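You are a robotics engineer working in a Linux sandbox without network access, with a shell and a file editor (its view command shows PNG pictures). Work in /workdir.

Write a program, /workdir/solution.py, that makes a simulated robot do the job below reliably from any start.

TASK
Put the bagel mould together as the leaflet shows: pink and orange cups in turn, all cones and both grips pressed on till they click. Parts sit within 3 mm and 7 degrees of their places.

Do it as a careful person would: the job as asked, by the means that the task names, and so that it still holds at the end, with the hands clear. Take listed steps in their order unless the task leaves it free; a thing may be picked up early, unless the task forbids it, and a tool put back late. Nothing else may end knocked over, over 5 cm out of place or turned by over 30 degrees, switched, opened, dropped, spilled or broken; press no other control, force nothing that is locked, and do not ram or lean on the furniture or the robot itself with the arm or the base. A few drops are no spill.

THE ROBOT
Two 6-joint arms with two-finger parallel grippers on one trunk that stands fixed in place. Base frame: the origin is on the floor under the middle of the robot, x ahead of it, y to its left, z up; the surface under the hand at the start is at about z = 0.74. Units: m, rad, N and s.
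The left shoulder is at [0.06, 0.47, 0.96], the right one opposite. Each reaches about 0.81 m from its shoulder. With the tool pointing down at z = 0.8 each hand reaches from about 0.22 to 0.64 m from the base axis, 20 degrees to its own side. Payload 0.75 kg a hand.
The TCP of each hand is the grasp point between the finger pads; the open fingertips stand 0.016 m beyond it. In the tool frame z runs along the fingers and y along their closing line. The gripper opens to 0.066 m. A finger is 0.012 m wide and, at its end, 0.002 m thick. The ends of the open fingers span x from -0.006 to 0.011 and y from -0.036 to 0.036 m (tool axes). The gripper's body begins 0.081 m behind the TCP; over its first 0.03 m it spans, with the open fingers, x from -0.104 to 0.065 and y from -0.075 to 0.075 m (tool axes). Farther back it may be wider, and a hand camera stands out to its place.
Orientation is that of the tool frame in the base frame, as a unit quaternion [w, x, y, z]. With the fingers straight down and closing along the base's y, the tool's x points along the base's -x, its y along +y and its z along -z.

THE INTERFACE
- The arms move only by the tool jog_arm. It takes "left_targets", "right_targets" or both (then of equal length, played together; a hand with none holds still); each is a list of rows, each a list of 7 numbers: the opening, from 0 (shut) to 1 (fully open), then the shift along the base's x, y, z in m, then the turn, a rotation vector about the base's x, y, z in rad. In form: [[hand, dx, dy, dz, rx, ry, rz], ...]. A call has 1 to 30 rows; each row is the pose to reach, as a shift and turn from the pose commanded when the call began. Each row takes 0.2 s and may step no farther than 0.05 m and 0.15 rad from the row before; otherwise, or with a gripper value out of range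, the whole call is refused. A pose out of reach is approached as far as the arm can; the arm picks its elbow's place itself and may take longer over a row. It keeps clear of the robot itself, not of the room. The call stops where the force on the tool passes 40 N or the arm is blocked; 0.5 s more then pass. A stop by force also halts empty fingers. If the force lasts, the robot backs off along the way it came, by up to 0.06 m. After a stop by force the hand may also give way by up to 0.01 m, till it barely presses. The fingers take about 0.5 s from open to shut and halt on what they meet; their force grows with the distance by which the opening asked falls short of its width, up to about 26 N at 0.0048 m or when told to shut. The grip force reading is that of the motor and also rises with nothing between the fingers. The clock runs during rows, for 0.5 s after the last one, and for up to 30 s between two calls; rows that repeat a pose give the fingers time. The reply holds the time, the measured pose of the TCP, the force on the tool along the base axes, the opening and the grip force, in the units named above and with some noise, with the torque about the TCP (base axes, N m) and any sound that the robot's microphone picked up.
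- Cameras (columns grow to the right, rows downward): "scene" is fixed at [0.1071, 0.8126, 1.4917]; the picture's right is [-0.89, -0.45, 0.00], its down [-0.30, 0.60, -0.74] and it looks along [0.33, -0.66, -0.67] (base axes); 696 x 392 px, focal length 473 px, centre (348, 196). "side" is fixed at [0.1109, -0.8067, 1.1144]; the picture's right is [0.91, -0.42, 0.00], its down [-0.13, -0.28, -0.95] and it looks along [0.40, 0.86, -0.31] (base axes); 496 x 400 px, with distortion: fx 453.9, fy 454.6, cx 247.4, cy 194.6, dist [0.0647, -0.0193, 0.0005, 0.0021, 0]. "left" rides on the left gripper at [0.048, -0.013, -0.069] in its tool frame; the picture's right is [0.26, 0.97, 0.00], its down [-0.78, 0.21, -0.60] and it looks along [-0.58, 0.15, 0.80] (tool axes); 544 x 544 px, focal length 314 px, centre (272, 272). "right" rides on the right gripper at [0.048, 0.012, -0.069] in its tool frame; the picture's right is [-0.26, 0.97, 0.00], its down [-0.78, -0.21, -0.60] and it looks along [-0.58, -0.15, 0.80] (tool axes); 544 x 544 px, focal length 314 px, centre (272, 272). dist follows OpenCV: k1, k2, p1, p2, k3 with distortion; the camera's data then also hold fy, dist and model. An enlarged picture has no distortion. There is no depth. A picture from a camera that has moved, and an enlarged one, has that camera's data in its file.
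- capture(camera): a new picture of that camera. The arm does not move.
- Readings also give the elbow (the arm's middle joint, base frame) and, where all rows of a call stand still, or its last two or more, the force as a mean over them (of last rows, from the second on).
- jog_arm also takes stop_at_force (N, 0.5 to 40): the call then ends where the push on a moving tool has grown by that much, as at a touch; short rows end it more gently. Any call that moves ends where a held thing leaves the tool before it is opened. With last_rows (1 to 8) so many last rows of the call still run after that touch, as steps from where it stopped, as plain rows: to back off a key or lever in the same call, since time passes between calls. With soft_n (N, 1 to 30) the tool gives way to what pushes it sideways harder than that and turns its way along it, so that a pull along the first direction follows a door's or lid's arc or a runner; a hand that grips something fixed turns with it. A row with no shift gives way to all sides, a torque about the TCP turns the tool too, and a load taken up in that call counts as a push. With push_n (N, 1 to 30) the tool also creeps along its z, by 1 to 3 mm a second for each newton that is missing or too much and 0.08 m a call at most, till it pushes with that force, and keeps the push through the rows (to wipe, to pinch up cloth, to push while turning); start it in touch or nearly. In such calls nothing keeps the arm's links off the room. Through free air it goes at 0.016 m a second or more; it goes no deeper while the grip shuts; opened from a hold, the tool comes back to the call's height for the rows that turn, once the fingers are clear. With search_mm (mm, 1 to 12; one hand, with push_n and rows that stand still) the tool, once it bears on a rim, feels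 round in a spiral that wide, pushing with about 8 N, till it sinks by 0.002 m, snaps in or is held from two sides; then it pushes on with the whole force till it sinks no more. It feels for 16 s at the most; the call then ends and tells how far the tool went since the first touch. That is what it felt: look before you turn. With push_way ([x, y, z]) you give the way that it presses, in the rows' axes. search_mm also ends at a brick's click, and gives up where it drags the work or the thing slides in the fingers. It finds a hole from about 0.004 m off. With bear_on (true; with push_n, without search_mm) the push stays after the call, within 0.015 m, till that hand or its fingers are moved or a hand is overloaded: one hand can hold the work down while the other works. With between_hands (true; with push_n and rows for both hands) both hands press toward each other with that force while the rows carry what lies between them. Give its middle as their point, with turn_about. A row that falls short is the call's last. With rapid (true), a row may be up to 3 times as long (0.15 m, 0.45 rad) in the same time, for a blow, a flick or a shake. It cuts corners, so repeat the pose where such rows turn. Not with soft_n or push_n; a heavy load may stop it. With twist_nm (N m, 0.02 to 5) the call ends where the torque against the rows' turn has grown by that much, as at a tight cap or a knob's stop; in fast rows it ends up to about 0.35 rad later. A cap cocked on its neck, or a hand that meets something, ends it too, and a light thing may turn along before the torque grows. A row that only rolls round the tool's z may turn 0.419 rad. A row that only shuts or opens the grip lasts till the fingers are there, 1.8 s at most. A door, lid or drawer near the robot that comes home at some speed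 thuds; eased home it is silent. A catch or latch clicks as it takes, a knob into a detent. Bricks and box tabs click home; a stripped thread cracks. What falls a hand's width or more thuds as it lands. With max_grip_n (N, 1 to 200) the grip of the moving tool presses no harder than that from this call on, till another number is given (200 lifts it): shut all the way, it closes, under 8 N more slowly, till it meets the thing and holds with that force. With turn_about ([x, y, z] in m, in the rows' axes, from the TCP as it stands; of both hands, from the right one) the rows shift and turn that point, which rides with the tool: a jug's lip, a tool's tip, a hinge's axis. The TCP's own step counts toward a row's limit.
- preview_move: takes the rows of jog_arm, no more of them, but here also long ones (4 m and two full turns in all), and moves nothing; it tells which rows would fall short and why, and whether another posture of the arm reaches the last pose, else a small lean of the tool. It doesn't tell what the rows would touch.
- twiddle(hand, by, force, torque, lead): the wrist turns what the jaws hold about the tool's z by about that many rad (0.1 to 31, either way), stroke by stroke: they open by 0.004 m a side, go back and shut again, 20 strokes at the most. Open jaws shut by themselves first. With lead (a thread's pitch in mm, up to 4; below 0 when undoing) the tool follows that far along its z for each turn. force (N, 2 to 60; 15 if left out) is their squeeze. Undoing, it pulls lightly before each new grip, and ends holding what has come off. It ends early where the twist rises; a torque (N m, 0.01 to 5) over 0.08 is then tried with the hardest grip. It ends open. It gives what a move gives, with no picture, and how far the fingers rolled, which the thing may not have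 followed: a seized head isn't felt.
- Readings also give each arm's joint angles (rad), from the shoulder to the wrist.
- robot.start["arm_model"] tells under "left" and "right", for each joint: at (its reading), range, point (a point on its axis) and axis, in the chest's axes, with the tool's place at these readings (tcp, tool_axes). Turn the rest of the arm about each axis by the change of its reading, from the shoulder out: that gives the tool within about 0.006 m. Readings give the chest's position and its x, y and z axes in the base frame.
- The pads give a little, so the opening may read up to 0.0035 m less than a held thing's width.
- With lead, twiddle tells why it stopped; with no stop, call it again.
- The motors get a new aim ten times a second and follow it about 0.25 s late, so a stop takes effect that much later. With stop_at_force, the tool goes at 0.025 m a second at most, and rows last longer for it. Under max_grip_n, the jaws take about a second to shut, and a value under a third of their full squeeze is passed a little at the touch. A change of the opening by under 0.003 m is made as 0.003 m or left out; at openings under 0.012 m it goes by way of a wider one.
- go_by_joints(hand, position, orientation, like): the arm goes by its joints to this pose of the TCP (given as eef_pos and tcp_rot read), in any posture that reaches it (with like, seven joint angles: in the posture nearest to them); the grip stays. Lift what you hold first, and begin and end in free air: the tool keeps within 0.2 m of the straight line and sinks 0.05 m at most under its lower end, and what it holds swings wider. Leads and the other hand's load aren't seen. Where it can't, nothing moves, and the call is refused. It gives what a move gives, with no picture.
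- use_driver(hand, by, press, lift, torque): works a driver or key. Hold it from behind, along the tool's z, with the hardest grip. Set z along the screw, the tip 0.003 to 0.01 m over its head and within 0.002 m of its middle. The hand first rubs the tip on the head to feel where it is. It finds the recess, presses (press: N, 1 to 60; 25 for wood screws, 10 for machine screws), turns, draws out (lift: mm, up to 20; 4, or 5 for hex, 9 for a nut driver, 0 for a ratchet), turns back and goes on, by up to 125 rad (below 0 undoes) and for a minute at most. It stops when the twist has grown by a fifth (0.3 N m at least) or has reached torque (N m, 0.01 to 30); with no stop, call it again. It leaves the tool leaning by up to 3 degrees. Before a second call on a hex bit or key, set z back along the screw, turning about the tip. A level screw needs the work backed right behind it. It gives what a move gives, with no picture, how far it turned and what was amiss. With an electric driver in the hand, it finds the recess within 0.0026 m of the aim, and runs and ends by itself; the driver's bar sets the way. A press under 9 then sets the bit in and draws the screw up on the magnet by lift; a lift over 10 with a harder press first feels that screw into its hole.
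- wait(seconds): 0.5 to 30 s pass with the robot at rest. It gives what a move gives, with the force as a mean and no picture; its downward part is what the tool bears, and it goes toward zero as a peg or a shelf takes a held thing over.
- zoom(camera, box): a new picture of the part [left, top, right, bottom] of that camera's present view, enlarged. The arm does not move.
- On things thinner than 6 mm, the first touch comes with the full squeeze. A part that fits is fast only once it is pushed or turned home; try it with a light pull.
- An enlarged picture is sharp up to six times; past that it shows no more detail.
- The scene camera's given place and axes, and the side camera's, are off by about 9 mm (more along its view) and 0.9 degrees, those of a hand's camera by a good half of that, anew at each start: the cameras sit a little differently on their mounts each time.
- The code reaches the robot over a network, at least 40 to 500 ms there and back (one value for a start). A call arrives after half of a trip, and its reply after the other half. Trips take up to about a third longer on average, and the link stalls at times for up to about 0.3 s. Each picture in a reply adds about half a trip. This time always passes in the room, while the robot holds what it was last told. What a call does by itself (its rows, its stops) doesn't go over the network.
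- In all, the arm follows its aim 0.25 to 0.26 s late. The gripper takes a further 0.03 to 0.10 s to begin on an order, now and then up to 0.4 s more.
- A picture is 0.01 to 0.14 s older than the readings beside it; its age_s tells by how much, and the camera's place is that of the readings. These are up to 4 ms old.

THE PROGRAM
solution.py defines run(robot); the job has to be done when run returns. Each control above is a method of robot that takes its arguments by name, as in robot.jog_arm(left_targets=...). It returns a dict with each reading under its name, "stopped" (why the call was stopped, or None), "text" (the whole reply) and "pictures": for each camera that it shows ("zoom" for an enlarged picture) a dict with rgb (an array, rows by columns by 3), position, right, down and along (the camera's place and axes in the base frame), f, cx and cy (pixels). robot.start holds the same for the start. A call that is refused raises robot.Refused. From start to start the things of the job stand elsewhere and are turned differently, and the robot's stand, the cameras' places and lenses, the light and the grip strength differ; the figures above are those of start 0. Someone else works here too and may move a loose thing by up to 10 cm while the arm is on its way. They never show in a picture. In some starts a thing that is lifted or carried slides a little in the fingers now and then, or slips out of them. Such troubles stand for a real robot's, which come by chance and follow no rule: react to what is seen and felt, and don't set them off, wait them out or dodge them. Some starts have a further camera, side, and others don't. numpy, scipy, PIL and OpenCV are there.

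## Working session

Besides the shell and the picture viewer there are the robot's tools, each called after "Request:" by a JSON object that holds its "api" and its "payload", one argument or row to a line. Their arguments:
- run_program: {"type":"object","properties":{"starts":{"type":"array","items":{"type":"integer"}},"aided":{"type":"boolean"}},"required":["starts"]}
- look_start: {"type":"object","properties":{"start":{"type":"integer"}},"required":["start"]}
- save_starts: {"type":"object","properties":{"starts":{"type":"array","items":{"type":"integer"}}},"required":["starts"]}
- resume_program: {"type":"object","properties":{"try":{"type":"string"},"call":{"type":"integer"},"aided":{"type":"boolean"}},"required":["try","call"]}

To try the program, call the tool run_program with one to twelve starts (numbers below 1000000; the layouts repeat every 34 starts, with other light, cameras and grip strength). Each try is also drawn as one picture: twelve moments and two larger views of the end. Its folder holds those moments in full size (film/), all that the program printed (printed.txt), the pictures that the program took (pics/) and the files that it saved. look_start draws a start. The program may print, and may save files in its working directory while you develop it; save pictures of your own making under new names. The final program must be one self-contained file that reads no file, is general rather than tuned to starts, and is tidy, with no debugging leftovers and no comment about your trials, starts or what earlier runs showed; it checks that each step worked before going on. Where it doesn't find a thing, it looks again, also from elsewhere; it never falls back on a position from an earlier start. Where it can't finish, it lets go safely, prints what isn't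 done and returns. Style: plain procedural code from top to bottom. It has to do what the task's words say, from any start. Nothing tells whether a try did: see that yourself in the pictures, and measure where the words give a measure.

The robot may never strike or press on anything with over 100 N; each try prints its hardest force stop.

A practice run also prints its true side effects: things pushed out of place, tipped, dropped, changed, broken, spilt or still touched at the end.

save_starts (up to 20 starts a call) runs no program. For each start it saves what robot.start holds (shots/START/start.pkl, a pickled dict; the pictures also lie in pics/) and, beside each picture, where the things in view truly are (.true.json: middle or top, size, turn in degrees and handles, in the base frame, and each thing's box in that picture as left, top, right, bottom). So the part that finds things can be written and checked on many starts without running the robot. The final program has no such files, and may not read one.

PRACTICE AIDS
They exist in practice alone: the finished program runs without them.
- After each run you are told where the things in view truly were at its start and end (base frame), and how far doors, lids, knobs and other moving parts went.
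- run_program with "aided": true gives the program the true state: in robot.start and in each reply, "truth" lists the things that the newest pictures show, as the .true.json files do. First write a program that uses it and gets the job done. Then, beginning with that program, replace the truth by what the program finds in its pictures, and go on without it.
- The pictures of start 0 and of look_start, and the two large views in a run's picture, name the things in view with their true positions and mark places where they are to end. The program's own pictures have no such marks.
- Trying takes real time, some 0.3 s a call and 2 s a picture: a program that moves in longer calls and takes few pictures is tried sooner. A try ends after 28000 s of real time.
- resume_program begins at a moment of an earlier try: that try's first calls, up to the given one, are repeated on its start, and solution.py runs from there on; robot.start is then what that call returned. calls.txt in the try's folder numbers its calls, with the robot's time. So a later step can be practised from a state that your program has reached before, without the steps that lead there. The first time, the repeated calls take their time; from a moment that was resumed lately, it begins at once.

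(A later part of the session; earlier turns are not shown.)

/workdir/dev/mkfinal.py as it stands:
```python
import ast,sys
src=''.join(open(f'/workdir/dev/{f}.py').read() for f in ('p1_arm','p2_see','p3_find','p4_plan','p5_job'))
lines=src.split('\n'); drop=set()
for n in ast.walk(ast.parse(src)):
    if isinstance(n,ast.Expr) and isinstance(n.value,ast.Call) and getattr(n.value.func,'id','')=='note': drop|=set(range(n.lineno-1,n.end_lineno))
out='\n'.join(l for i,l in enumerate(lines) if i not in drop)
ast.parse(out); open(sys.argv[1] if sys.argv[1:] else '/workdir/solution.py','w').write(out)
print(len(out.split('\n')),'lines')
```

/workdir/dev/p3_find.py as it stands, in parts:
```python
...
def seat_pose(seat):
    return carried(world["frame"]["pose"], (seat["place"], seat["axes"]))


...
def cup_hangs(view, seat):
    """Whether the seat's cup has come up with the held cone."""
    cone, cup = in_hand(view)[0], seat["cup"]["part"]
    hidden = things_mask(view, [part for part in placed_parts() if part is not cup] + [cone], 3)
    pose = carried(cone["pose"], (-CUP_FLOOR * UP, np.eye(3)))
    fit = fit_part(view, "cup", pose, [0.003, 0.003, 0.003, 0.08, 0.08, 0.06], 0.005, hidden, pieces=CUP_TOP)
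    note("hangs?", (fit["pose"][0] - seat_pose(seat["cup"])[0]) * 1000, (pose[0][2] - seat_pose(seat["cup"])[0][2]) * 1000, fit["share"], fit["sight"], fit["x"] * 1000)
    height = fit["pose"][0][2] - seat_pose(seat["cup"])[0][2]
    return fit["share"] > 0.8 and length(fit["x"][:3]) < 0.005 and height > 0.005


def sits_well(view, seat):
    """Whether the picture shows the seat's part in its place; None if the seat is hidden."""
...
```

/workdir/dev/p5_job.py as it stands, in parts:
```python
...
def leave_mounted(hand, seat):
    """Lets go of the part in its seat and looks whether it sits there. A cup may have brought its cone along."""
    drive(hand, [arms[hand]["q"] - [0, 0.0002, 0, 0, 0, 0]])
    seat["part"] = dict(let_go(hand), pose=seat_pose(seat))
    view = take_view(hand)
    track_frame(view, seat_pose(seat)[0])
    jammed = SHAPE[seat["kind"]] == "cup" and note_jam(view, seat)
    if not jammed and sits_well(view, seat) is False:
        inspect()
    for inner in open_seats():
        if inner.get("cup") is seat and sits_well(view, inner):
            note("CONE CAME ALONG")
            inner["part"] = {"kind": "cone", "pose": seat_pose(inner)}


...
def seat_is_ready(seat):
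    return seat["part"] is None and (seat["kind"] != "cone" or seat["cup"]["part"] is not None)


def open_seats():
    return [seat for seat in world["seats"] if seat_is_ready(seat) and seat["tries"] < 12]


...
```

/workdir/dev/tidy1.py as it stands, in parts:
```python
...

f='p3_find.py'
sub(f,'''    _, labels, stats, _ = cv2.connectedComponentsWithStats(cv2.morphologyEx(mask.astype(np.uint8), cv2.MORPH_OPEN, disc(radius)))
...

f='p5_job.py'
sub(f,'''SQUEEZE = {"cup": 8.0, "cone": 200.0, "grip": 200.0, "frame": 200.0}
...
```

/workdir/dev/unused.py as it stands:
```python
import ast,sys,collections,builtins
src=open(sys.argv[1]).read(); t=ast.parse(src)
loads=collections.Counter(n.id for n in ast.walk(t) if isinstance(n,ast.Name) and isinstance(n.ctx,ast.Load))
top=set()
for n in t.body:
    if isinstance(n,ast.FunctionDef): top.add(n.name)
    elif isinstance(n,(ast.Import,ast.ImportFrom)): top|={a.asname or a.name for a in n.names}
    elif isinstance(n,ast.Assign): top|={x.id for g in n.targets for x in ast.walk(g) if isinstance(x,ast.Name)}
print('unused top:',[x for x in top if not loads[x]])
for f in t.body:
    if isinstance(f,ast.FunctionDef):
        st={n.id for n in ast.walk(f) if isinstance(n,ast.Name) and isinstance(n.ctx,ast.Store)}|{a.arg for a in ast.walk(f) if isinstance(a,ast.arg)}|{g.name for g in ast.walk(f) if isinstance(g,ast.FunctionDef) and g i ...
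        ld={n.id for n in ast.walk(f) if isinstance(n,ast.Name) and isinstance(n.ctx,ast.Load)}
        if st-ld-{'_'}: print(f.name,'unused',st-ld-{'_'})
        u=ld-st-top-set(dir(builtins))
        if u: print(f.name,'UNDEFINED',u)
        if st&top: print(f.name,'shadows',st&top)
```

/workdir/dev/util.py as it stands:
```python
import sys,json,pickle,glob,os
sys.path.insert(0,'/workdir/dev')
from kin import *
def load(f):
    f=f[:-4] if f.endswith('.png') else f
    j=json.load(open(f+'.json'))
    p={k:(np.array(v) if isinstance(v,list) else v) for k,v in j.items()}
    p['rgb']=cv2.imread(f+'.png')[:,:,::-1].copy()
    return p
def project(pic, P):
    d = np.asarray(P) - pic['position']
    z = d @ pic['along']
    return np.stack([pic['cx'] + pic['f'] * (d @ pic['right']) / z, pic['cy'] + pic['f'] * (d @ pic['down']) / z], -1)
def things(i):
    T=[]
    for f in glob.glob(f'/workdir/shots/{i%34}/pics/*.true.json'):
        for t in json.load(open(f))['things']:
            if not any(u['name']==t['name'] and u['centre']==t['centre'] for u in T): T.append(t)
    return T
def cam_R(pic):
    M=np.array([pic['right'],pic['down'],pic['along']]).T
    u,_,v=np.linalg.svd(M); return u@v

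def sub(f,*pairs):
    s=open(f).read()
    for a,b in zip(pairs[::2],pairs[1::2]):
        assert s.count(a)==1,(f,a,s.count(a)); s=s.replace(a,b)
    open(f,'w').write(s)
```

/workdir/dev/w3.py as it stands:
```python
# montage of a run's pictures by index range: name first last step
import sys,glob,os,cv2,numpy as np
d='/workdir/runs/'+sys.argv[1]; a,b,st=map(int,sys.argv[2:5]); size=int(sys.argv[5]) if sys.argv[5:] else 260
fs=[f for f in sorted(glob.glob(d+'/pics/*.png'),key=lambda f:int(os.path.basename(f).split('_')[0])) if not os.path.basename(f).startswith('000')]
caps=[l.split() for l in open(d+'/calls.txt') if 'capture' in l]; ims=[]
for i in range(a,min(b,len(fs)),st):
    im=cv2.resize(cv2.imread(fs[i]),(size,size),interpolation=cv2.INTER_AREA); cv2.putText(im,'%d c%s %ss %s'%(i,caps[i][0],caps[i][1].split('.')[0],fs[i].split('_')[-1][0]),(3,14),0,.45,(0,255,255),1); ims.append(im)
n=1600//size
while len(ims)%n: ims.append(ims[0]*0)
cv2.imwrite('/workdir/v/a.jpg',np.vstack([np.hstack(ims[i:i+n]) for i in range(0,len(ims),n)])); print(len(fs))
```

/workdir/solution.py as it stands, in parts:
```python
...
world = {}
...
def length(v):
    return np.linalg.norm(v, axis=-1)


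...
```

```bash
cd /workdir/dev; python3 - <<'E'
from util import sub
sub('p3_find.py','''    height = fit["pose"][0][2] - seat_pose(seat["cup"])[0][2]
    return fit["share"] > 0.8 and length(fit["x"][:3]) < 0.005 and height > 0.005
''','''    return fit["share"] > 0.8 and fit["pose"][0][2] > seat_pose(seat["cup"])[0][2] + 0.007
''')
sub('p5_job.py','''    for inner in open_seats():
        if inner.get("cup") is seat and sits_well(view, inner):''','''    for inner in world["seats"]:
        if inner.get("cup") is seat and seat_is_ready(inner) and sits_well(view, inner):''')
E
python3 hang.py 021_start12{4,5,6,7,8,9} 022_start129 022_start133 021_start13{0,1,2,3,4,5} 022_start13{6,7,8,9} | head -1; python3 mkfinal.py; python3 unused.py ../solution.py; awk 'length($0)>120' ../solution.py; python3 -m pyflakes ../solution.py 2>&1 | head -5; grep -n -E '\bnote\(|open\(|pickle|truth' ../solution.py; mkdir -p bak/r031; cp p*.py bak/r031/; cp ../solution.py bak/final_f.py; sed -n '/^def put_back_if_fast/,/^# ----.*keeping track/p' ../solution.py
```

```text
71 0
2018 lines
unused top: ['run']
python3.13: No module named pyflakes
def put_back_if_fast(hand, seat, spin):
    """A part may snap on as the hand backs off, and then lifts what it sits on. If so, both are lowered again."""
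    if not clicked(hand):
        if seat["kind"] != "cone":
            return False
        view = take_view(hand)
        if not (track_hold(view) and cup_hangs(view, seat)):
            return False
    lower(hand, seated(hand, seat, spin))
    lean_on(hand, 5.0)
    press_home(hand)
    return True


def leave_mounted(hand, seat):
    """Lets go of the part in its seat and looks whether it sits there. A cup may have brought its cone along."""
    drive(hand, [arms[hand]["q"] - [0, 0.0002, 0, 0, 0, 0]])
    seat["part"] = dict(let_go(hand), pose=seat_pose(seat))
    view = take_view(hand)
    track_frame(view, seat_pose(seat)[0])
    jammed = SHAPE[seat["kind"]] == "cup" and note_jam(view, seat)
    if not jammed and sits_well(view, seat) is False:
        inspect()
    for inner in world["seats"]:
        if inner.get("cup") is seat and seat_is_ready(inner) and sits_well(view, inner):
            inner["part"] = {"kind": "cone", "pose": seat_pose(inner)}


def mount(hand, seat):
    """Brings the held part to its seat and, but for a cup, presses it on till it clicks.

    A part that was pressed in vain has shifted in the fingers, and is not tried again before it is taken anew.
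    """
    arm = arms[hand]
    for _ in range(3):
        setting = best_setting(held_grasp(hand), seat_poses(seat), seat_maps(seat), 0.02)
        if not seat_is_ready(seat) or not possible(setting):
            return
        spin = world["frame"]["pose"][1].T @ setting["pose"][1]
        view = hover(hand, seated(hand, seat, spin))
        if not still_held(hand) or view is None or not track_hold(view):
            return
        if not sight_seat(view, seat):
            inspect()
            continue
        if ease(hand, seated(hand, seat, spin), release_gap(arm["grasp"]), seat_maps(seat), 0.05) == np.inf:
            continue
        for _ in range(3):
            arm["sounds"] = ""
            entered = thread(hand, seat, spin)
            if not still_held(hand):
                return
            home = clicked(hand) or entered and (SHAPE[seat["kind"]] == "cup" or press_home(hand))
            if not home:
                arm["touched"], seat["misses"] = True, seat["misses"] + 1
                back_off(hand)
                if not still_held(hand):
                    return
            if home or put_back_if_fast(hand, seat, spin):
                leave_mounted(hand, seat)
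                return
            if entered or not seat_is_ready(seat):
                rise(hand)
                return
        rise(hand)


# ---------------------------------------------------------------- keeping track
```

Request:
{"api": "run_program", "payload": {
  "starts": [176,177,178,179,180,181,182,183,184,185,186,187]
}}

```text
start 176: the program ran to its end; ended at 1047 s after 624 calls; force stops 0; side effects: none; picture: runs/031_start176/film.png
truly, at the start (base frame, m): mould frame middle [0.495, -0.069, 0.753], turned -90.0 degrees; pink ring cup middle [0.323, 0.176, 0.754], turned -25.0 degrees; orange ring cup middle [0.531, 0.184, 0.754], turned 179.0 degrees; pink ring cup middle [0.435, 0.156, 0.754], turned -15.0 degrees; orange ring cup middle [0.324, 0.046, 0.754], turned -158.0 degrees; pink ring cup middle [0.681, 0.268, 0.754], turned 92.0 degrees; orange ring cup middle [0.338, 0.347, 0.754], turned -52.0 degrees; centre cone middle [0.484, -0.494, 0.748], turned -153.0 degrees; centre cone middle [0.63, -0.482, 0.748], turned -97.0 degrees; centre cone middle [0.409, -0.314, 0.748], turned 18.0 degrees; centre cone middle [0.563, -0.279, 0.748], turned -2.0 degrees; centre cone middle [0.297, -0.1, 0.748], turned -3.0 degrees; centre cone middle [0.326, -0.285, 0.748], turned -107.0 degrees; end grip middle [0.35, -0.172, 0.748], turned -78.0 degrees; end grip middle [0.481, -0.412, 0.748], turned 100.0 degrees
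truly, at the end (base frame, m): mould frame middle [0.493, -0.075, 0.753], turned -90.0 degrees; pink ring cup middle [0.534, -0.075, 0.757], turned -40.0 degrees; orange ring cup middle [0.451, -0.075, 0.757], turned -154.0 degrees; pink ring cup middle [0.452, 0.01, 0.757], turned 49.0 degrees; orange ring cup middle [0.535, -0.16, 0.757], turned 164.0 degrees; pink ring cup middle [0.45, -0.159, 0.757], turned 33.0 degrees; orange ring cup middle [0.535, 0.009, 0.757], turned 45.0 degrees; centre cone middle [0.452, 0.01, 0.765], turned -161.0 degrees; centre cone middle [0.451, -0.075, 0.765], turned 177.0 degrees; centre cone middle [0.534, -0.075, 0.765], turned 146.0 degrees; centre cone middle [0.45, -0.159, 0.765], turned -82.0 degrees; centre cone middle [0.535, 0.009, 0.765], turned -176.0 degrees; centre cone middle [0.535, -0.16, 0.765], turned 118.0 degrees; end grip middle [0.493, 0.073, 0.765], turned 90.0 degrees; end grip middle [0.492, -0.223, 0.765], turned 90.0 degrees
The mould is complete.

start 177: the program ran to its end; ended at 1098 s after 643 calls; force stops 0; side effects: none; picture: runs/031_start177/film.png
truly, at the start (base frame, m): mould frame middle [0.529, 0.092, 0.753], turned -91.0 degrees; pink ring cup middle [0.337, 0.227, 0.754], turned -129.0 degrees; orange ring cup middle [0.483, 0.304, 0.754], turned -175.0 degrees; pink ring cup middle [0.663, 0.446, 0.754], turned -95.0 degrees; orange ring cup middle [0.338, 0.083, 0.754], turned -113.0 degrees; pink ring cup middle [0.301, 0.438, 0.754], turned -57.0 degrees; orange ring cup middle [0.551, 0.418, 0.754], turned -145.0 degrees; centre cone middle [0.68, -0.185, 0.748], turned 44.0 degrees; centre cone middle [0.523, -0.11, 0.748], turned -118.0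 degrees; centre cone middle [0.34, -0.278, 0.748], turned 91.0 degrees; centre cone middle [0.337, -0.144, 0.748], turned -136.0 degrees; centre cone middle [0.336, -0.041, 0.748], turned -126.0 degrees; centre cone middle [0.43, -0.239, 0.748], turned -174.0 degrees; end grip middle [0.54, -0.228, 0.748], turned 42.0 degrees; end grip middle [0.666, -0.3, 0.748], turned 20.0 degrees; leaflet middle [0.789, 0.105, 0.873], turned -96.0 degrees
truly, at the end (base frame, m): mould frame middle [0.528, 0.09, 0.753], turned -92.0 degrees; pink ring cup middle [0.485, 0.008, 0.757], turned -96.0 degrees; orange ring cup middle [0.486, 0.091, 0.757], turned -174.0 degrees; pink ring cup middle [0.489, 0.175, 0.757], turned -131.0 degrees; orange ring cup middle [0.573, 0.173, 0.757], turned -71.0 degrees; pink ring cup middle [0.571, 0.088, 0.757], turned -1.0 degrees; orange ring cup middle [0.567, 0.004, 0.757], turned -147.0 degrees; centre cone middle [0.485, 0.008, 0.765], turned 76.0 degrees; centre cone middle [0.573, 0.173, 0.765], turned 153.0 degrees; centre cone middle [0.567, 0.004, 0.765], turned -1.0 degrees; centre cone middle [0.486, 0.091, 0.765], turned 3.0 degrees; centre cone middle [0.489, 0.175, 0.765], turned 27.0 degrees; centre cone middle [0.571, 0.088, 0.765], turned -97.0 degrees; end grip middle [0.533, 0.238, 0.765], turned 88.0 degrees; end grip middle [0.524, -0.058, 0.765], turned 88.0 degrees
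The mould is complete.

start 178: the program ran to its end; ended at 1148 s after 598 calls; force stops 0; side effects: none; picture: runs/031_start178/film.png
truly, at the start (base frame, m): mould frame middle [0.518, 0.039, 0.753], turned -87.0 degrees; pink ring cup middle [0.402, 0.31, 0.754], turned -100.0 degrees; orange ring cup middle [0.507, 0.271, 0.754], turned 100.0 degrees; pink ring cup middle [0.628, 0.301, 0.754], turned 70.0 degrees; orange ring cup middle [0.442, 0.435, 0.754], turned -19.0 degrees; pink ring cup middle [0.315, 0.373, 0.754], turned 90.0 degrees; orange ring cup middle [0.309, 0.207, 0.754], turned -130.0 degrees; centre cone middle [0.374, 0.048, 0.748], turned 131.0 degrees; centre cone middle [0.438, -0.244, 0.748], turned 178.0 degrees; centre cone middle [0.612, -0.186, 0.748], turned 26.0 degrees; centre cone middle [0.386, -0.406, 0.748], turned 53.0 degrees; centre cone middle [0.286, -0.269, 0.748], turned -12.0 degrees; centre cone middle [0.309, -0.201, 0.748], turned 74.0 degrees; end grip middle [0.601, -0.261, 0.748], turned -149.0 degrees; end grip middle [0.392, -0.096, 0.748], turned 3.0 degrees
truly, at the end (base frame, m): mould frame middle [0.519, 0.037, 0.753], turned -87.0 degrees; pink ring cup middle [0.473, 0.12, 0.757], turned -97.0 degrees; orange ring cup middle [0.477, 0.035, 0.757], turned 45.0 degrees; pink ring cup middle [0.48, -0.048, 0.757], turned 58.0 degrees; orange ring cup middle [0.556, 0.123, 0.757], turned 170.0 degrees; pink ring cup middle [0.561, 0.038, 0.757], turned 148.0 degrees; orange ring cup middle [0.565, -0.044, 0.757], turned 144.0 degrees; centre cone middle [0.473, 0.12, 0.765], turned -164.0 degrees; centre cone middle [0.565, -0.044, 0.765], turned 8.0 degrees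; centre cone middle [0.477, 0.035, 0.765], turned 24.0 degrees; centre cone middle [0.48, -0.048, 0.765], turned -53.0 degrees; centre cone middle [0.556, 0.123, 0.765], turned 3.0 degrees; centre cone middle [0.561, 0.038, 0.765], turned -3.0 degrees; end grip middle [0.512, 0.185, 0.765], turned -87.0 degrees; end grip middle [0.526, -0.111, 0.765], turned 93.0 degrees
The mould is complete.

start 179: the program ran to its end; ended at 1067 s after 613 calls; force stops 0; side effects: none; picture: runs/031_start179/film.png
truly, at the start (base frame, m): mould frame middle [0.56, 0.015, 0.753], turned 94.0 degrees; pink ring cup middle [0.306, 0.212, 0.754], turned -17.0 degrees; orange ring cup middle [0.564, 0.266, 0.754], turned -84.0 degrees; pink ring cup middle [0.476, 0.24, 0.754], turned 77.0 degrees; orange ring cup middle [0.309, 0.013, 0.754], turned 162.0 degrees; pink ring cup middle [0.45, 0.361, 0.754], turned -91.0 degrees; orange ring cup middle [0.331, 0.368, 0.754], turned -87.0 degrees; centre cone middle [0.416, 0.1, 0.748], turned -51.0 degrees; centre cone middle [0.408, 0.027, 0.748], turned -122.0 degrees; centre cone middle [0.622, -0.301, 0.748], turned -50.0 degrees; centre cone middle [0.495, -0.249, 0.748], turned -57.0 degrees; centre cone middle [0.434, -0.333, 0.748], turned -102.0 degrees; centre cone middle [0.345, -0.272, 0.748], turned 31.0 degrees; end grip middle [0.31, -0.192, 0.748], turned -28.0 degrees; end grip middle [0.544, -0.396, 0.748], turned -170.0 degrees
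truly, at the end (base frame, m): mould frame middle [0.544, -0.013, 0.753], turned 82.0 degrees; pink ring cup middle [0.585, -0.019, 0.757], turned 62.0 degrees; orange ring cup middle [0.502, -0.008, 0.757], turned -83.0 degrees; pink ring cup middle [0.49, -0.09, 0.757], turned 99.0 degrees; orange ring cup middle [0.573, -0.102, 0.757], turned 91.0 degrees; pink ring cup middle [0.514, 0.076, 0.757], turned -66.0 degrees; orange ring cup middle [0.598, 0.063, 0.757], turned -21.0 degrees; centre cone middle [0.514, 0.076, 0.765], turned 180.0 degrees; centre cone middle [0.49, -0.09, 0.765], turned 147.0 degrees; centre cone middle [0.502, -0.008, 0.765], turned 31.0 degrees; centre cone middle [0.573, -0.102, 0.765], turned 123.0 degrees; centre cone middle [0.585, -0.019, 0.765], turned 18.0 degrees; centre cone middle [0.598, 0.063, 0.765], turned 4.0 degrees; end grip middle [0.522, -0.16, 0.765], turned -98.0 degrees; end grip middle [0.565, 0.133, 0.765], turned 82.0 degrees
A cone slipped out of the fingers and has to be found again.
The mould is complete.

start 180: the program ran to its end; ended at 1068 s after 618 calls; force stops 0; side effects: none; picture: runs/031_start180/film.png
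truly, at the start (base frame, m): mould frame middle [0.585, -0.05, 0.753], turned -92.0 degrees; pink ring cup middle [0.37, 0.19, 0.754], turned 46.0 degrees; orange ring cup middle [0.642, 0.192, 0.754], turned -34.0 degrees; pink ring cup middle [0.599, 0.41, 0.754], turned -11.0 degrees; orange ring cup middle [0.512, 0.189, 0.754], turned 3.0 degrees; pink ring cup middle [0.41, 0.295, 0.754], turned 32.0 degrees; orange ring cup middle [0.412, 0.03, 0.754], turned -178.0 degrees; centre cone middle [0.43, -0.301, 0.748], turned 167.0 degrees; centre cone middle [0.447, -0.105, 0.748], turned -23.0 degrees; centre cone middle [0.439, -0.182, 0.748], turned -73.0 degrees; centre cone middle [0.555, -0.414, 0.748], turned 45.0 degrees; centre cone middle [0.706, -0.393, 0.748], turned 104.0 degrees; centre cone middle [0.341, -0.079, 0.748], turned 129.0 degrees; end grip middle [0.604, -0.323, 0.748], turned -3.0 degrees; end grip middle [0.64, -0.504, 0.748], turned -78.0 degrees
truly, at the end (base frame, m): mould frame middle [0.558, -0.057, 0.753], turned -82.0 degrees; pink ring cup middle [0.601, -0.051, 0.757], turned 38.0 degrees; orange ring cup middle [0.516, -0.062, 0.757], turned -41.0 degrees; pink ring cup middle [0.528, -0.146, 0.757], turned -117.0 degrees; orange ring cup middle [0.589, 0.031, 0.757], turned 57.0 degrees; pink ring cup middle [0.505, 0.02, 0.757], turned 87.0 degrees; orange ring cup middle [0.61, -0.135, 0.757], turned -77.0 degrees; centre cone middle [0.61, -0.135, 0.765], turned -3.0 degrees; centre cone middle [0.589, 0.031, 0.765], turned -165.0 degrees; centre cone middle [0.601, -0.051, 0.765], turned 30.0 degrees; centre cone middle [0.516, -0.062, 0.765], turned 28.0 degrees; centre cone middle [0.528, -0.146, 0.765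], turned -54.0 degrees; centre cone middle [0.505, 0.02, 0.765], turned -34.0 degrees; end grip middle [0.578, -0.204, 0.765], turned -82.0 degrees; end grip middle [0.538, 0.09, 0.765], turned 97.0 degrees
The mould is complete.

start 181: the program ran to its end; ended at 1300 s after 736 calls; force stops 0; side effects: none; picture: runs/031_start181/film.png
truly, at the start (base frame, m): mould frame middle [0.558, -0.106, 0.753], turned -84.0 degrees; pink ring cup middle [0.33, 0.33, 0.754], turned -125.0 degrees; orange ring cup middle [0.377, -0.052, 0.754], turned -171.0 degrees; pink ring cup middle [0.525, 0.424, 0.754], turned 154.0 degrees; orange ring cup middle [0.443, 0.152, 0.754], turned -159.0 degrees; pink ring cup middle [0.581, 0.32, 0.754], turned -170.0 degrees; orange ring cup middle [0.44, 0.321, 0.754], turned 116.0 degrees; centre cone middle [0.538, 0.166, 0.748], turned 103.0 degrees; centre cone middle [0.435, -0.377, 0.748], turned -158.0 degrees; centre cone middle [0.541, -0.37, 0.748], turned 13.0 degrees; centre cone middle [0.389, -0.241, 0.748], turned -134.0 degrees; centre cone middle [0.362, -0.183, 0.748], turned 94.0 degrees; centre cone middle [0.407, -0.125, 0.748], turned 26.0 degrees; end grip middle [0.355, -0.313, 0.748], turned -170.0 degrees; end grip middle [0.624, -0.451, 0.748], turned -60.0 degrees
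truly, at the end (base frame, m): mould frame middle [0.555, -0.105, 0.753], turned -84.0 degrees; pink ring cup middle [0.522, -0.193, 0.757], turned 118.0 degrees; orange ring cup middle [0.606, -0.183, 0.757], turned 103.0 degrees; pink ring cup middle [0.505, -0.026, 0.757], turned 165.0 degrees; orange ring cup middle [0.514, -0.108, 0.757], turned -180.0 degrees; pink ring cup middle [0.597, -0.101, 0.757], turned 126.0 degrees; orange ring cup middle [0.588, -0.017, 0.757], turned -96.0 degrees; centre cone middle [0.597, -0.101, 0.765], turned -172.0 degrees; centre cone middle [0.514, -0.108, 0.765], turned -72.0 degrees; centre cone middle [0.505, -0.026, 0.765], turned 27.0 degrees; centre cone middle [0.522, -0.193, 0.765], turned -88.0 degrees; centre cone middle [0.606, -0.183, 0.765], turned -69.0 degrees; centre cone middle [0.588, -0.017, 0.765], turned 21.0 degrees; end grip middle [0.571, -0.252, 0.765], turned -84.0 degrees; end grip middle [0.54, 0.042, 0.765], turned 95.0 degrees
The mould is complete.

start 182: the program ran to its end; ended at 1063 s after 667 calls; force stops 0; side effects: none; picture: runs/031_start182/film.png
truly, at the start (base frame, m): mould frame middle [0.476, 0.068, 0.753], turned 93.0 degrees; pink ring cup middle [0.375, 0.291, 0.754], turned -27.0 degrees; orange ring cup middle [0.609, 0.305, 0.754], turned 12.0 degrees; pink ring cup middle [0.416, 0.433, 0.754], turned -143.0 degrees; orange ring cup middle [0.483, 0.294, 0.754], turned 175.0 degrees; pink ring cup middle [0.715, 0.456, 0.754], turned -161.0 degrees; orange ring cup middle [0.617, 0.405, 0.754], turned 115.0 degrees; centre cone middle [0.306, -0.29, 0.748], turned 39.0 degrees; centre cone middle [0.451, -0.138, 0.748], turned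 -165.0 degrees; centre cone middle [0.458, -0.256, 0.748], turned 29.0 degrees; centre cone middle [0.474, -0.385, 0.748], turned 116.0 degrees; centre cone middle [0.392, -0.268, 0.748], turned -48.0 degrees; centre cone middle [0.543, -0.238, 0.748], turned -120.0 degrees; end grip middle [0.323, 0.046, 0.748], turned -117.0 degrees; end grip middle [0.336, -0.354, 0.748], turned -115.0 degrees
truly, at the end (base frame, m): mould frame middle [0.474, 0.069, 0.753], turned 93.0 degrees; pink ring cup middle [0.437, -0.018, 0.757], turned -96.0 degrees; orange ring cup middle [0.521, -0.011, 0.757], turned -48.0 degrees; pink ring cup middle [0.515, 0.072, 0.757], turned 45.0 degrees; orange ring cup middle [0.432, 0.067, 0.757], turned 142.0 degrees; pink ring cup middle [0.426, 0.15, 0.757], turned -167.0 degrees; orange ring cup middle [0.511, 0.156, 0.757], turned 87.0 degrees; centre cone middle [0.432, 0.067, 0.765], turned -29.0 degrees; centre cone middle [0.521, -0.011, 0.765], turned 42.0 degrees; centre cone middle [0.511, 0.156, 0.765], turned -9.0 degrees; centre cone middle [0.426, 0.15, 0.765], turned -42.0 degrees; centre cone middle [0.437, -0.018, 0.765], turned 21.0 degrees; centre cone middle [0.515, 0.072, 0.765], turned 33.0 degrees; end grip middle [0.465, 0.217, 0.765], turned -87.0 degrees; end grip middle [0.483, -0.079, 0.765], turned 94.0 degrees
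The mould is complete.

start 183: the program ran to its end; ended at 1837 s after 889 calls; force stops 0; side effects: none; picture: runs/031_start183/film.png
truly, at the start (base frame, m): mould frame middle [0.502, -0.003, 0.753], turned 100.0 degrees; pink ring cup middle [0.292, 0.241, 0.754], turned -168.0 degrees; orange ring cup middle [0.494, 0.258, 0.754], turned 170.0 degrees; pink ring cup middle [0.483, 0.346, 0.754], turned -177.0 degrees; orange ring cup middle [0.605, 0.299, 0.754], turned 62.0 degrees; pink ring cup middle [0.399, 0.532, 0.754], turned -46.0 degrees; orange ring cup middle [0.639, 0.414, 0.754], turned -141.0 degrees; centre cone middle [0.408, -0.314, 0.748], turned -58.0 degrees; centre cone middle [0.311, -0.001, 0.748], turned -142.0 degrees; centre cone middle [0.41, -0.434, 0.748], turned -132.0 degrees; centre cone middle [0.322, 0.083, 0.748], turned 44.0 degrees; centre cone middle [0.298, -0.235, 0.748], turned 143.0 degrees; centre cone middle [0.696, -0.2, 0.748], turned -21.0 degrees; end grip middle [0.292, -0.345, 0.748], turned 174.0 degrees; end grip middle [0.567, -0.291, 0.748], turned 17.0 degrees
truly, at the end (base frame, m): mould frame middle [0.5, -0.007, 0.753], turned 99.0 degrees; pink ring cup middle [0.541, 0.0, 0.757], turned -96.0 degrees; orange ring cup middle [0.555, -0.083, 0.757], turned 68.0 degrees; pink ring cup middle [0.472, -0.097, 0.757], turned -170.0 degrees; orange ring cup middle [0.528, 0.083, 0.757], turned -6.0 degrees; pink ring cup middle [0.444, 0.07, 0.757], turned -91.0 degrees; orange ring cup middle [0.459, -0.014, 0.757], turned 171.0 degrees; centre cone middle [0.555, -0.083, 0.765], turned 53.0 degrees; centre cone middle [0.459, -0.014, 0.765], turned 17.0 degrees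; centre cone middle [0.528, 0.083, 0.765], turned -115.0 degrees; centre cone middle [0.541, 0.0, 0.765], turned 9.0 degrees; centre cone middle [0.472, -0.097, 0.765], turned -11.0 degrees; centre cone middle [0.71, -0.095, 0.748], turned -35.0 degrees; end grip middle [0.476, 0.139, 0.765], turned 99.0 degrees; end grip middle [0.524, -0.153, 0.765], turned 99.0 degrees
A cone slipped out of the fingers and has to be found again.
Not done: these seats are empty: cone.

start 184: the program ran to its end; ended at 1421 s after 789 calls; force stops 0; side effects: none; picture: runs/031_start184/film.png
truly, at the start (base frame, m): mould frame middle [0.603, 0.147, 0.753], turned 97.0 degrees; pink ring cup middle [0.39, 0.222, 0.754], turned -93.0 degrees; orange ring cup middle [0.662, 0.421, 0.754], turned 119.0 degrees; pink ring cup middle [0.372, 0.356, 0.754], turned -145.0 degrees; orange ring cup middle [0.498, 0.451, 0.754], turned 33.0 degrees; pink ring cup middle [0.618, 0.527, 0.754], turned -5.0 degrees; orange ring cup middle [0.359, 0.475, 0.754], turned -108.0 degrees; centre cone middle [0.364, 0.106, 0.748], turned 122.0 degrees; centre cone middle [0.672, -0.19, 0.748], turned 75.0 degrees; centre cone middle [0.399, 0.028, 0.748], turned 53.0 degrees; centre cone middle [0.301, 0.06, 0.748], turned 135.0 degrees; centre cone middle [0.455, 0.111, 0.748], turned 18.0 degrees; centre cone middle [0.439, -0.345, 0.748], turned 80.0 degrees; end grip middle [0.439, -0.199, 0.748], turned 78.0 degrees; end grip middle [0.411, -0.066, 0.748], turned 136.0 degrees
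truly, at the end (base frame, m): mould frame middle [0.585, 0.177, 0.753], turned 87.0 degrees; pink ring cup middle [0.546, 0.264, 0.757], turned -83.0 degrees; orange ring cup middle [0.623, 0.091, 0.757], turned 74.0 degrees; pink ring cup middle [0.626, 0.174, 0.757], turned 53.0 degrees; orange ring cup middle [0.631, 0.259, 0.757], turned -19.0 degrees; pink ring cup middle [0.538, 0.095, 0.757], turned -64.0 degrees; orange ring cup middle [0.542, 0.179, 0.757], turned 180.0 degrees; centre cone middle [0.631, 0.259, 0.765], turned -130.0 degrees; centre cone middle [0.546, 0.264, 0.765], turned -27.0 degrees; centre cone middle [0.623, 0.091, 0.765], turned -91.0 degrees; centre cone middle [0.538, 0.095, 0.765], turned -176.0 degrees; centre cone middle [0.542, 0.179, 0.765], turned -94.0 degrees; centre cone middle [0.626, 0.174, 0.765], turned -57.0 degrees; end grip middle [0.592, 0.325, 0.765], turned -94.0 degrees; end grip middle [0.577, 0.029, 0.766], turned -94.0 degrees; pumpkin seed jar middle [0.505, -0.78, 0.778], turned -80.0 degrees
The mould is complete.

start 185: the program ran to its end; ended at 944 s after 626 calls; force stops 0; side effects: none; picture: runs/031_start185/film.png
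truly, at the start (base frame, m): mould frame middle [0.483, 0.129, 0.753], turned 93.0 degrees; pink ring cup middle [0.311, 0.048, 0.754], turned -146.0 degrees; orange ring cup middle [0.492, 0.503, 0.754], turned -65.0 degrees; pink ring cup middle [0.315, 0.335, 0.754], turned -165.0 degrees; orange ring cup middle [0.502, 0.358, 0.754], turned -100.0 degrees; pink ring cup middle [0.668, 0.287, 0.754], turned -179.0 degrees; orange ring cup middle [0.406, 0.378, 0.754], turned -90.0 degrees; centre cone middle [0.549, -0.103, 0.748], turned 128.0 degrees; centre cone middle [0.391, -0.115, 0.748], turned 150.0 degrees; centre cone middle [0.593, -0.161, 0.748], turned -52.0 degrees; centre cone middle [0.498, -0.326, 0.748], turned 76.0 degrees; centre cone middle [0.618, -0.274, 0.748], turned 14.0 degrees; centre cone middle [0.336, -0.368, 0.748], turned 136.0 degrees; end grip middle [0.321, -0.212, 0.748], turned 136.0 degrees; end grip middle [0.421, -0.229, 0.748], turned -6.0 degrees
truly, at the end (base frame, m): mould frame middle [0.483, 0.13, 0.753], turned 94.0 degrees; pink ring cup middle [0.446, 0.043, 0.757], turned -111.0 degrees; orange ring cup middle [0.52, 0.216, 0.757], turned -124.0 degrees; pink ring cup middle [0.524, 0.132, 0.757], turned -91.0 degrees; orange ring cup middle [0.531, 0.048, 0.757], turned -87.0 degrees; pink ring cup middle [0.436, 0.211, 0.757], turned 144.0 degrees; orange ring cup middle [0.44, 0.127, 0.757], turned -90.0 degrees; centre cone middle [0.44, 0.127, 0.765], turned -49.0 degrees; centre cone middle [0.531, 0.048, 0.765], turned 13.0 degrees; centre cone middle [0.436, 0.211, 0.765], turned -69.0 degrees; centre cone middle [0.524, 0.132, 0.765], turned 25.0 degrees; centre cone middle [0.446, 0.043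, 0.765], turned -164.0 degrees; centre cone middle [0.52, 0.216, 0.765], turned 44.0 degrees; end grip middle [0.493, -0.018, 0.765], turned -87.0 degrees; end grip middle [0.474, 0.277, 0.765], turned 93.0 degrees; pumpkin seed jar middle [0.455, -0.83, 0.778], turned -80.0 degrees
The mould is complete.

start 186: the program ran to its end; ended at 1020 s after 657 calls; force stops 0; side effects: none; picture: runs/031_start186/film.png
truly, at the start (base frame, m): mould frame middle [0.504, 0.065, 0.753], turned 93.0 degrees; pink ring cup middle [0.338, 0.164, 0.754], turned -91.0 degrees; orange ring cup middle [0.727, 0.39, 0.754], turned 89.0 degrees; pink ring cup middle [0.473, 0.425, 0.754], turned 80.0 degrees; orange ring cup middle [0.4, 0.296, 0.754], turned 34.0 degrees; pink ring cup middle [0.522, 0.283, 0.754], turned -7.0 degrees; orange ring cup middle [0.286, 0.375, 0.754], turned 3.0 degrees; centre cone middle [0.347, 0.028, 0.748], turned 108.0 degrees; centre cone middle [0.51, -0.159, 0.748], turned -5.0 degrees; centre cone middle [0.503, -0.35, 0.748], turned 59.0 degrees; centre cone middle [0.629, -0.352, 0.748], turned -96.0 degrees; centre cone middle [0.276, -0.097, 0.748], turned -130.0 degrees; centre cone middle [0.582, -0.212, 0.748], turned -104.0 degrees; end grip middle [0.385, -0.357, 0.748], turned 56.0 degrees; end grip middle [0.346, -0.054, 0.748], turned 127.0 degrees
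truly, at the end (base frame, m): mould frame middle [0.503, 0.063, 0.753], turned 93.0 degrees; pink ring cup middle [0.457, 0.145, 0.757], turned -108.0 degrees; orange ring cup middle [0.46, 0.06, 0.757], turned 78.0 degrees; pink ring cup middle [0.545, 0.065, 0.757], turned -26.0 degrees; orange ring cup middle [0.548, -0.02, 0.757], turned -29.0 degrees; pink ring cup middle [0.465, -0.024, 0.757], turned -60.0 degrees; orange ring cup middle [0.541, 0.149, 0.757], turned -79.0 degrees; centre cone middle [0.545, 0.065, 0.765], turned -51.0 degrees; centre cone middle [0.457, 0.145, 0.765], turned -26.0 degrees; centre cone middle [0.541, 0.149, 0.765], turned -133.0 degrees; centre cone middle [0.465, -0.024, 0.765], turned 81.0 degrees; centre cone middle [0.46, 0.06, 0.765], turned 23.0 degrees; centre cone middle [0.548, -0.02, 0.765], turned 87.0 degrees; end grip middle [0.51, -0.085, 0.765], turned -88.0 degrees; end grip middle [0.495, 0.21, 0.765], turned -88.0 degrees
The mould is complete.

start 187: the program ran to its end; ended at 3698 s after 1879 calls; force stops 0; side effects: none; picture: runs/031_start187/film.png
truly, at the start (base frame, m): mould frame middle [0.506, -0.078, 0.753], turned -90.0 degrees; pink ring cup middle [0.286, 0.049, 0.754], turned -180.0 degrees; orange ring cup middle [0.562, 0.17, 0.754], turned -73.0 degrees; pink ring cup middle [0.309, 0.269, 0.754], turned -96.0 degrees; orange ring cup middle [0.45, 0.177, 0.754], turned 30.0 degrees; pink ring cup middle [0.606, 0.368, 0.754], turned 41.0 degrees; orange ring cup middle [0.342, 0.387, 0.754], turned -142.0 degrees; centre cone middle [0.393, -0.465, 0.748], turned -162.0 degrees; centre cone middle [0.682, -0.327, 0.748], turned -5.0 degrees; centre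 cone middle [0.335, -0.39, 0.748], turned -55.0 degrees; centre cone middle [0.335, -0.455, 0.748], turned -77.0 degrees; centre cone middle [0.369, -0.266, 0.748], turned -100.0 degrees; centre cone middle [0.667, -0.221, 0.748], turned 82.0 degrees; end grip middle [0.298, -0.154, 0.748], turned -89.0 degrees; end grip middle [0.458, -0.314, 0.748], turned -99.0 degrees
truly, at the end (base frame, m): mould frame middle [0.409, -0.009, 0.753], turned -109.0 degrees; pink ring cup middle [0.45, -0.022, 0.757], turned 97.0 degrees; orange ring cup middle [0.424, -0.1, 0.761], turned 180.0 degrees; pink ring cup middle [0.397, 0.085, 0.757], turned -57.0 degrees; orange ring cup middle [0.37, 0.005, 0.757], turned -64.0 degrees; pink ring cup middle [0.342, -0.074, 0.757], turned -60.0 degrees; orange ring cup middle [0.477, 0.057, 0.757], turned 98.0 degrees; centre cone middle [0.434, -0.112, 0.773], turned 103.0 degrees; centre cone middle [0.397, 0.085, 0.765], turned -23.0 degrees; centre cone middle [0.45, -0.022, 0.765], turned 67.0 degrees; centre cone middle [0.413, -0.101, 0.758], turned 29.0 degrees; centre cone middle [0.477, 0.057, 0.765], turned 116.0 degrees; centre cone middle [0.37, 0.005, 0.765], turned 18.0 degrees; end grip middle [0.32, -0.2, 0.748], turned 30.0 degrees; end grip middle [0.36, -0.148, 0.765], turned -110.0 degrees
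A cone slipped out of the fingers and has to be found again.
Not done: these seats are empty: cone, cone, grip.
```

```bash
cd /workdir; cmp solution.py dev/bak/final_f.py && echo same; for s in 183 187; do grep -c capture runs/031_start$s/calls.txt; done; python3 -c "
import cv2,numpy as np
a=[cv2.imread('/workdir/runs/031_start%d/film.png'%s) for s in (183,187)]
cv2.imwrite('/workdir/v/b.jpg',np.vstack(a))"
```

```text
same
175
428
```

View /workdir/v/b.jpg

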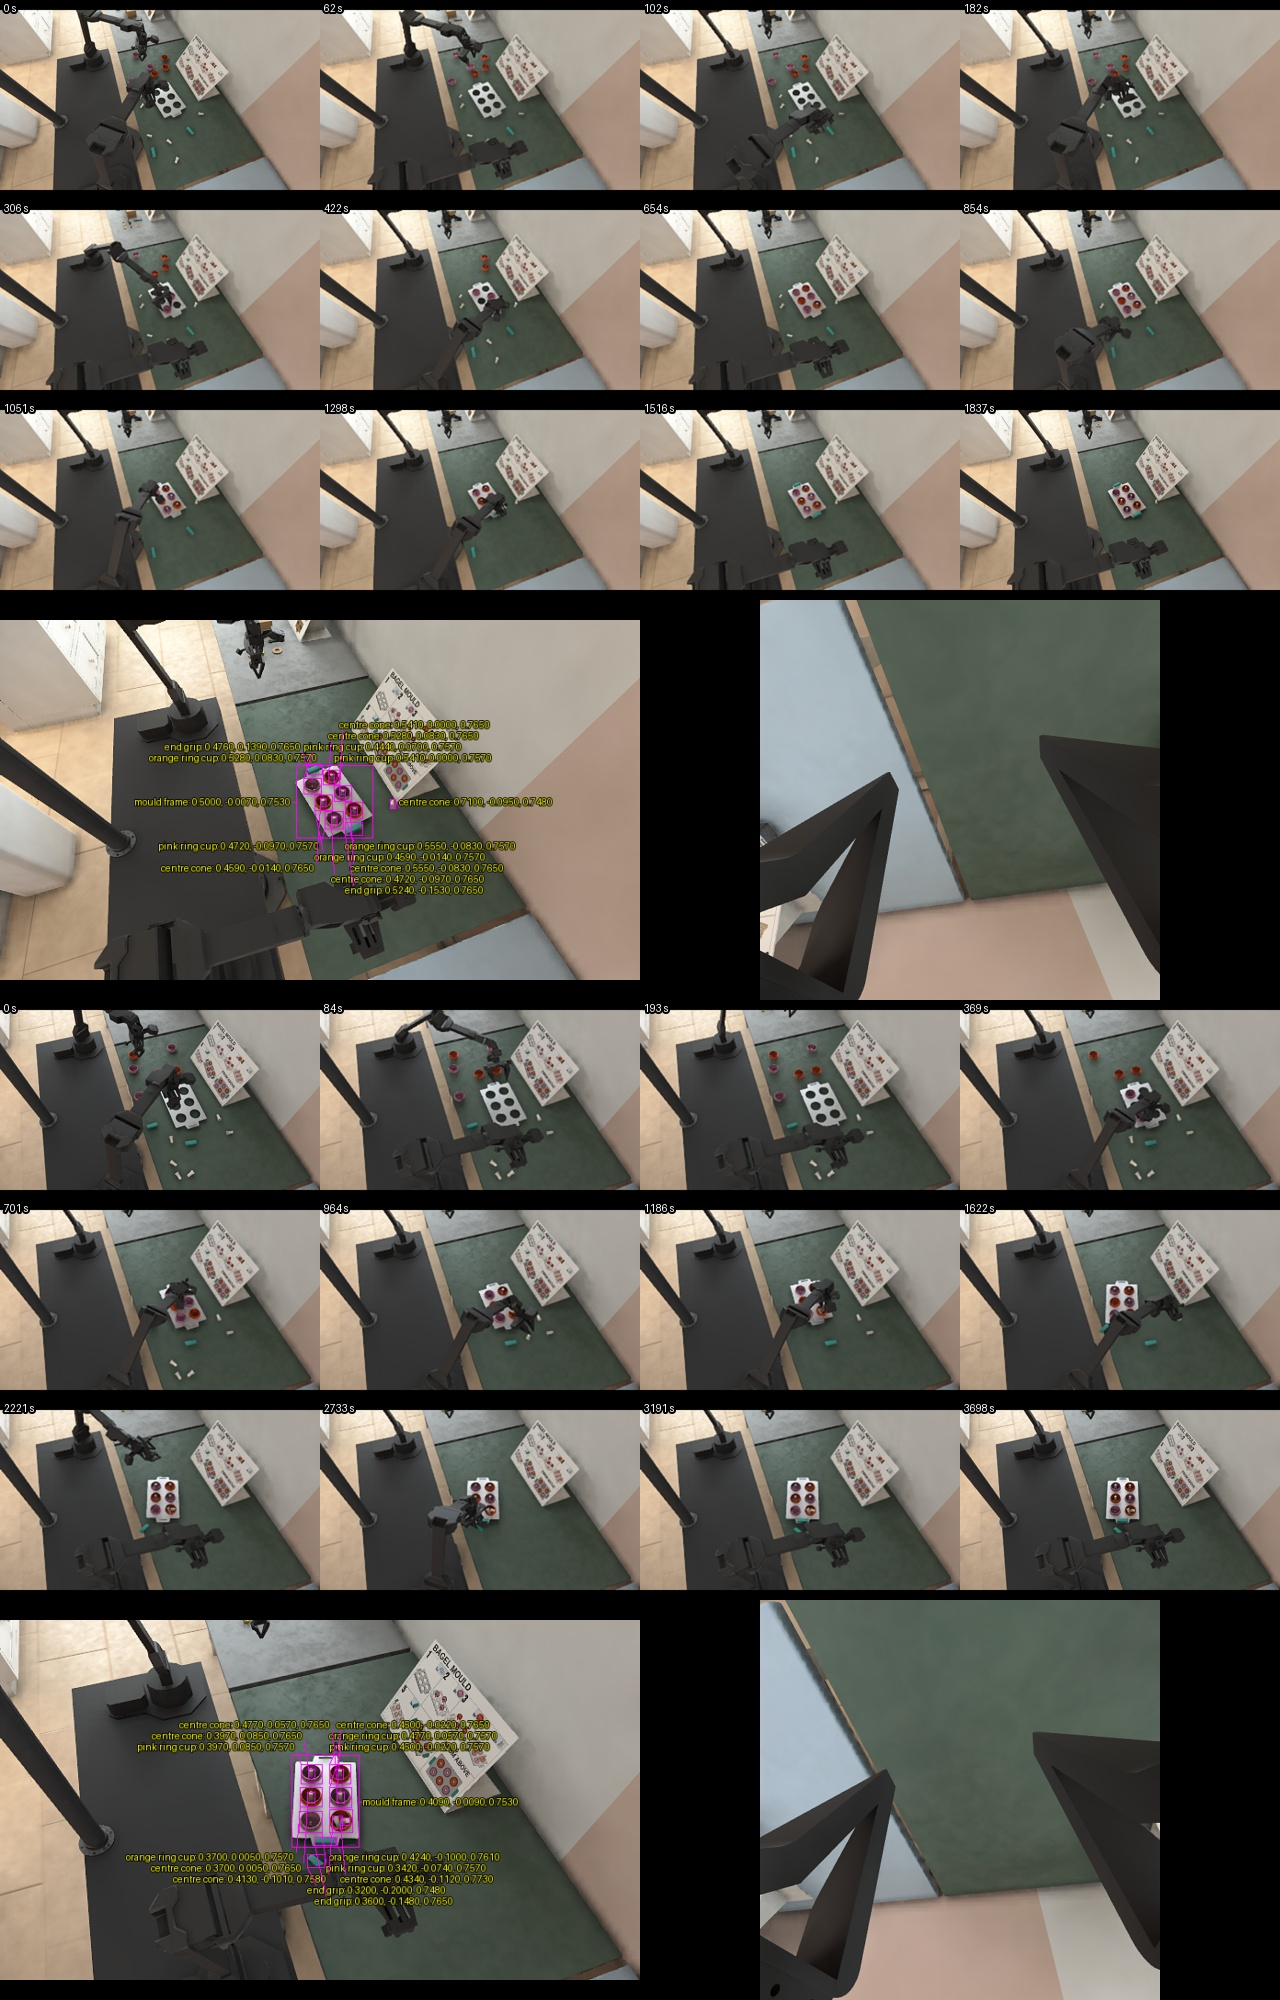

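```bash
cd /workdir/dev; a=$(grep capture /workdir/runs/031_start187/calls.txt | awk '$2>700{print NR-1; exit}'); b=$(grep capture /workdir/runs/031_start187/calls.txt | awk '$2>1750{print NR-1; exit}'); echo $a $b; python3 w3.py 031_start187 $a $b $(( (b-a)/64+1 )) 200
```

```text
76 208
428
```

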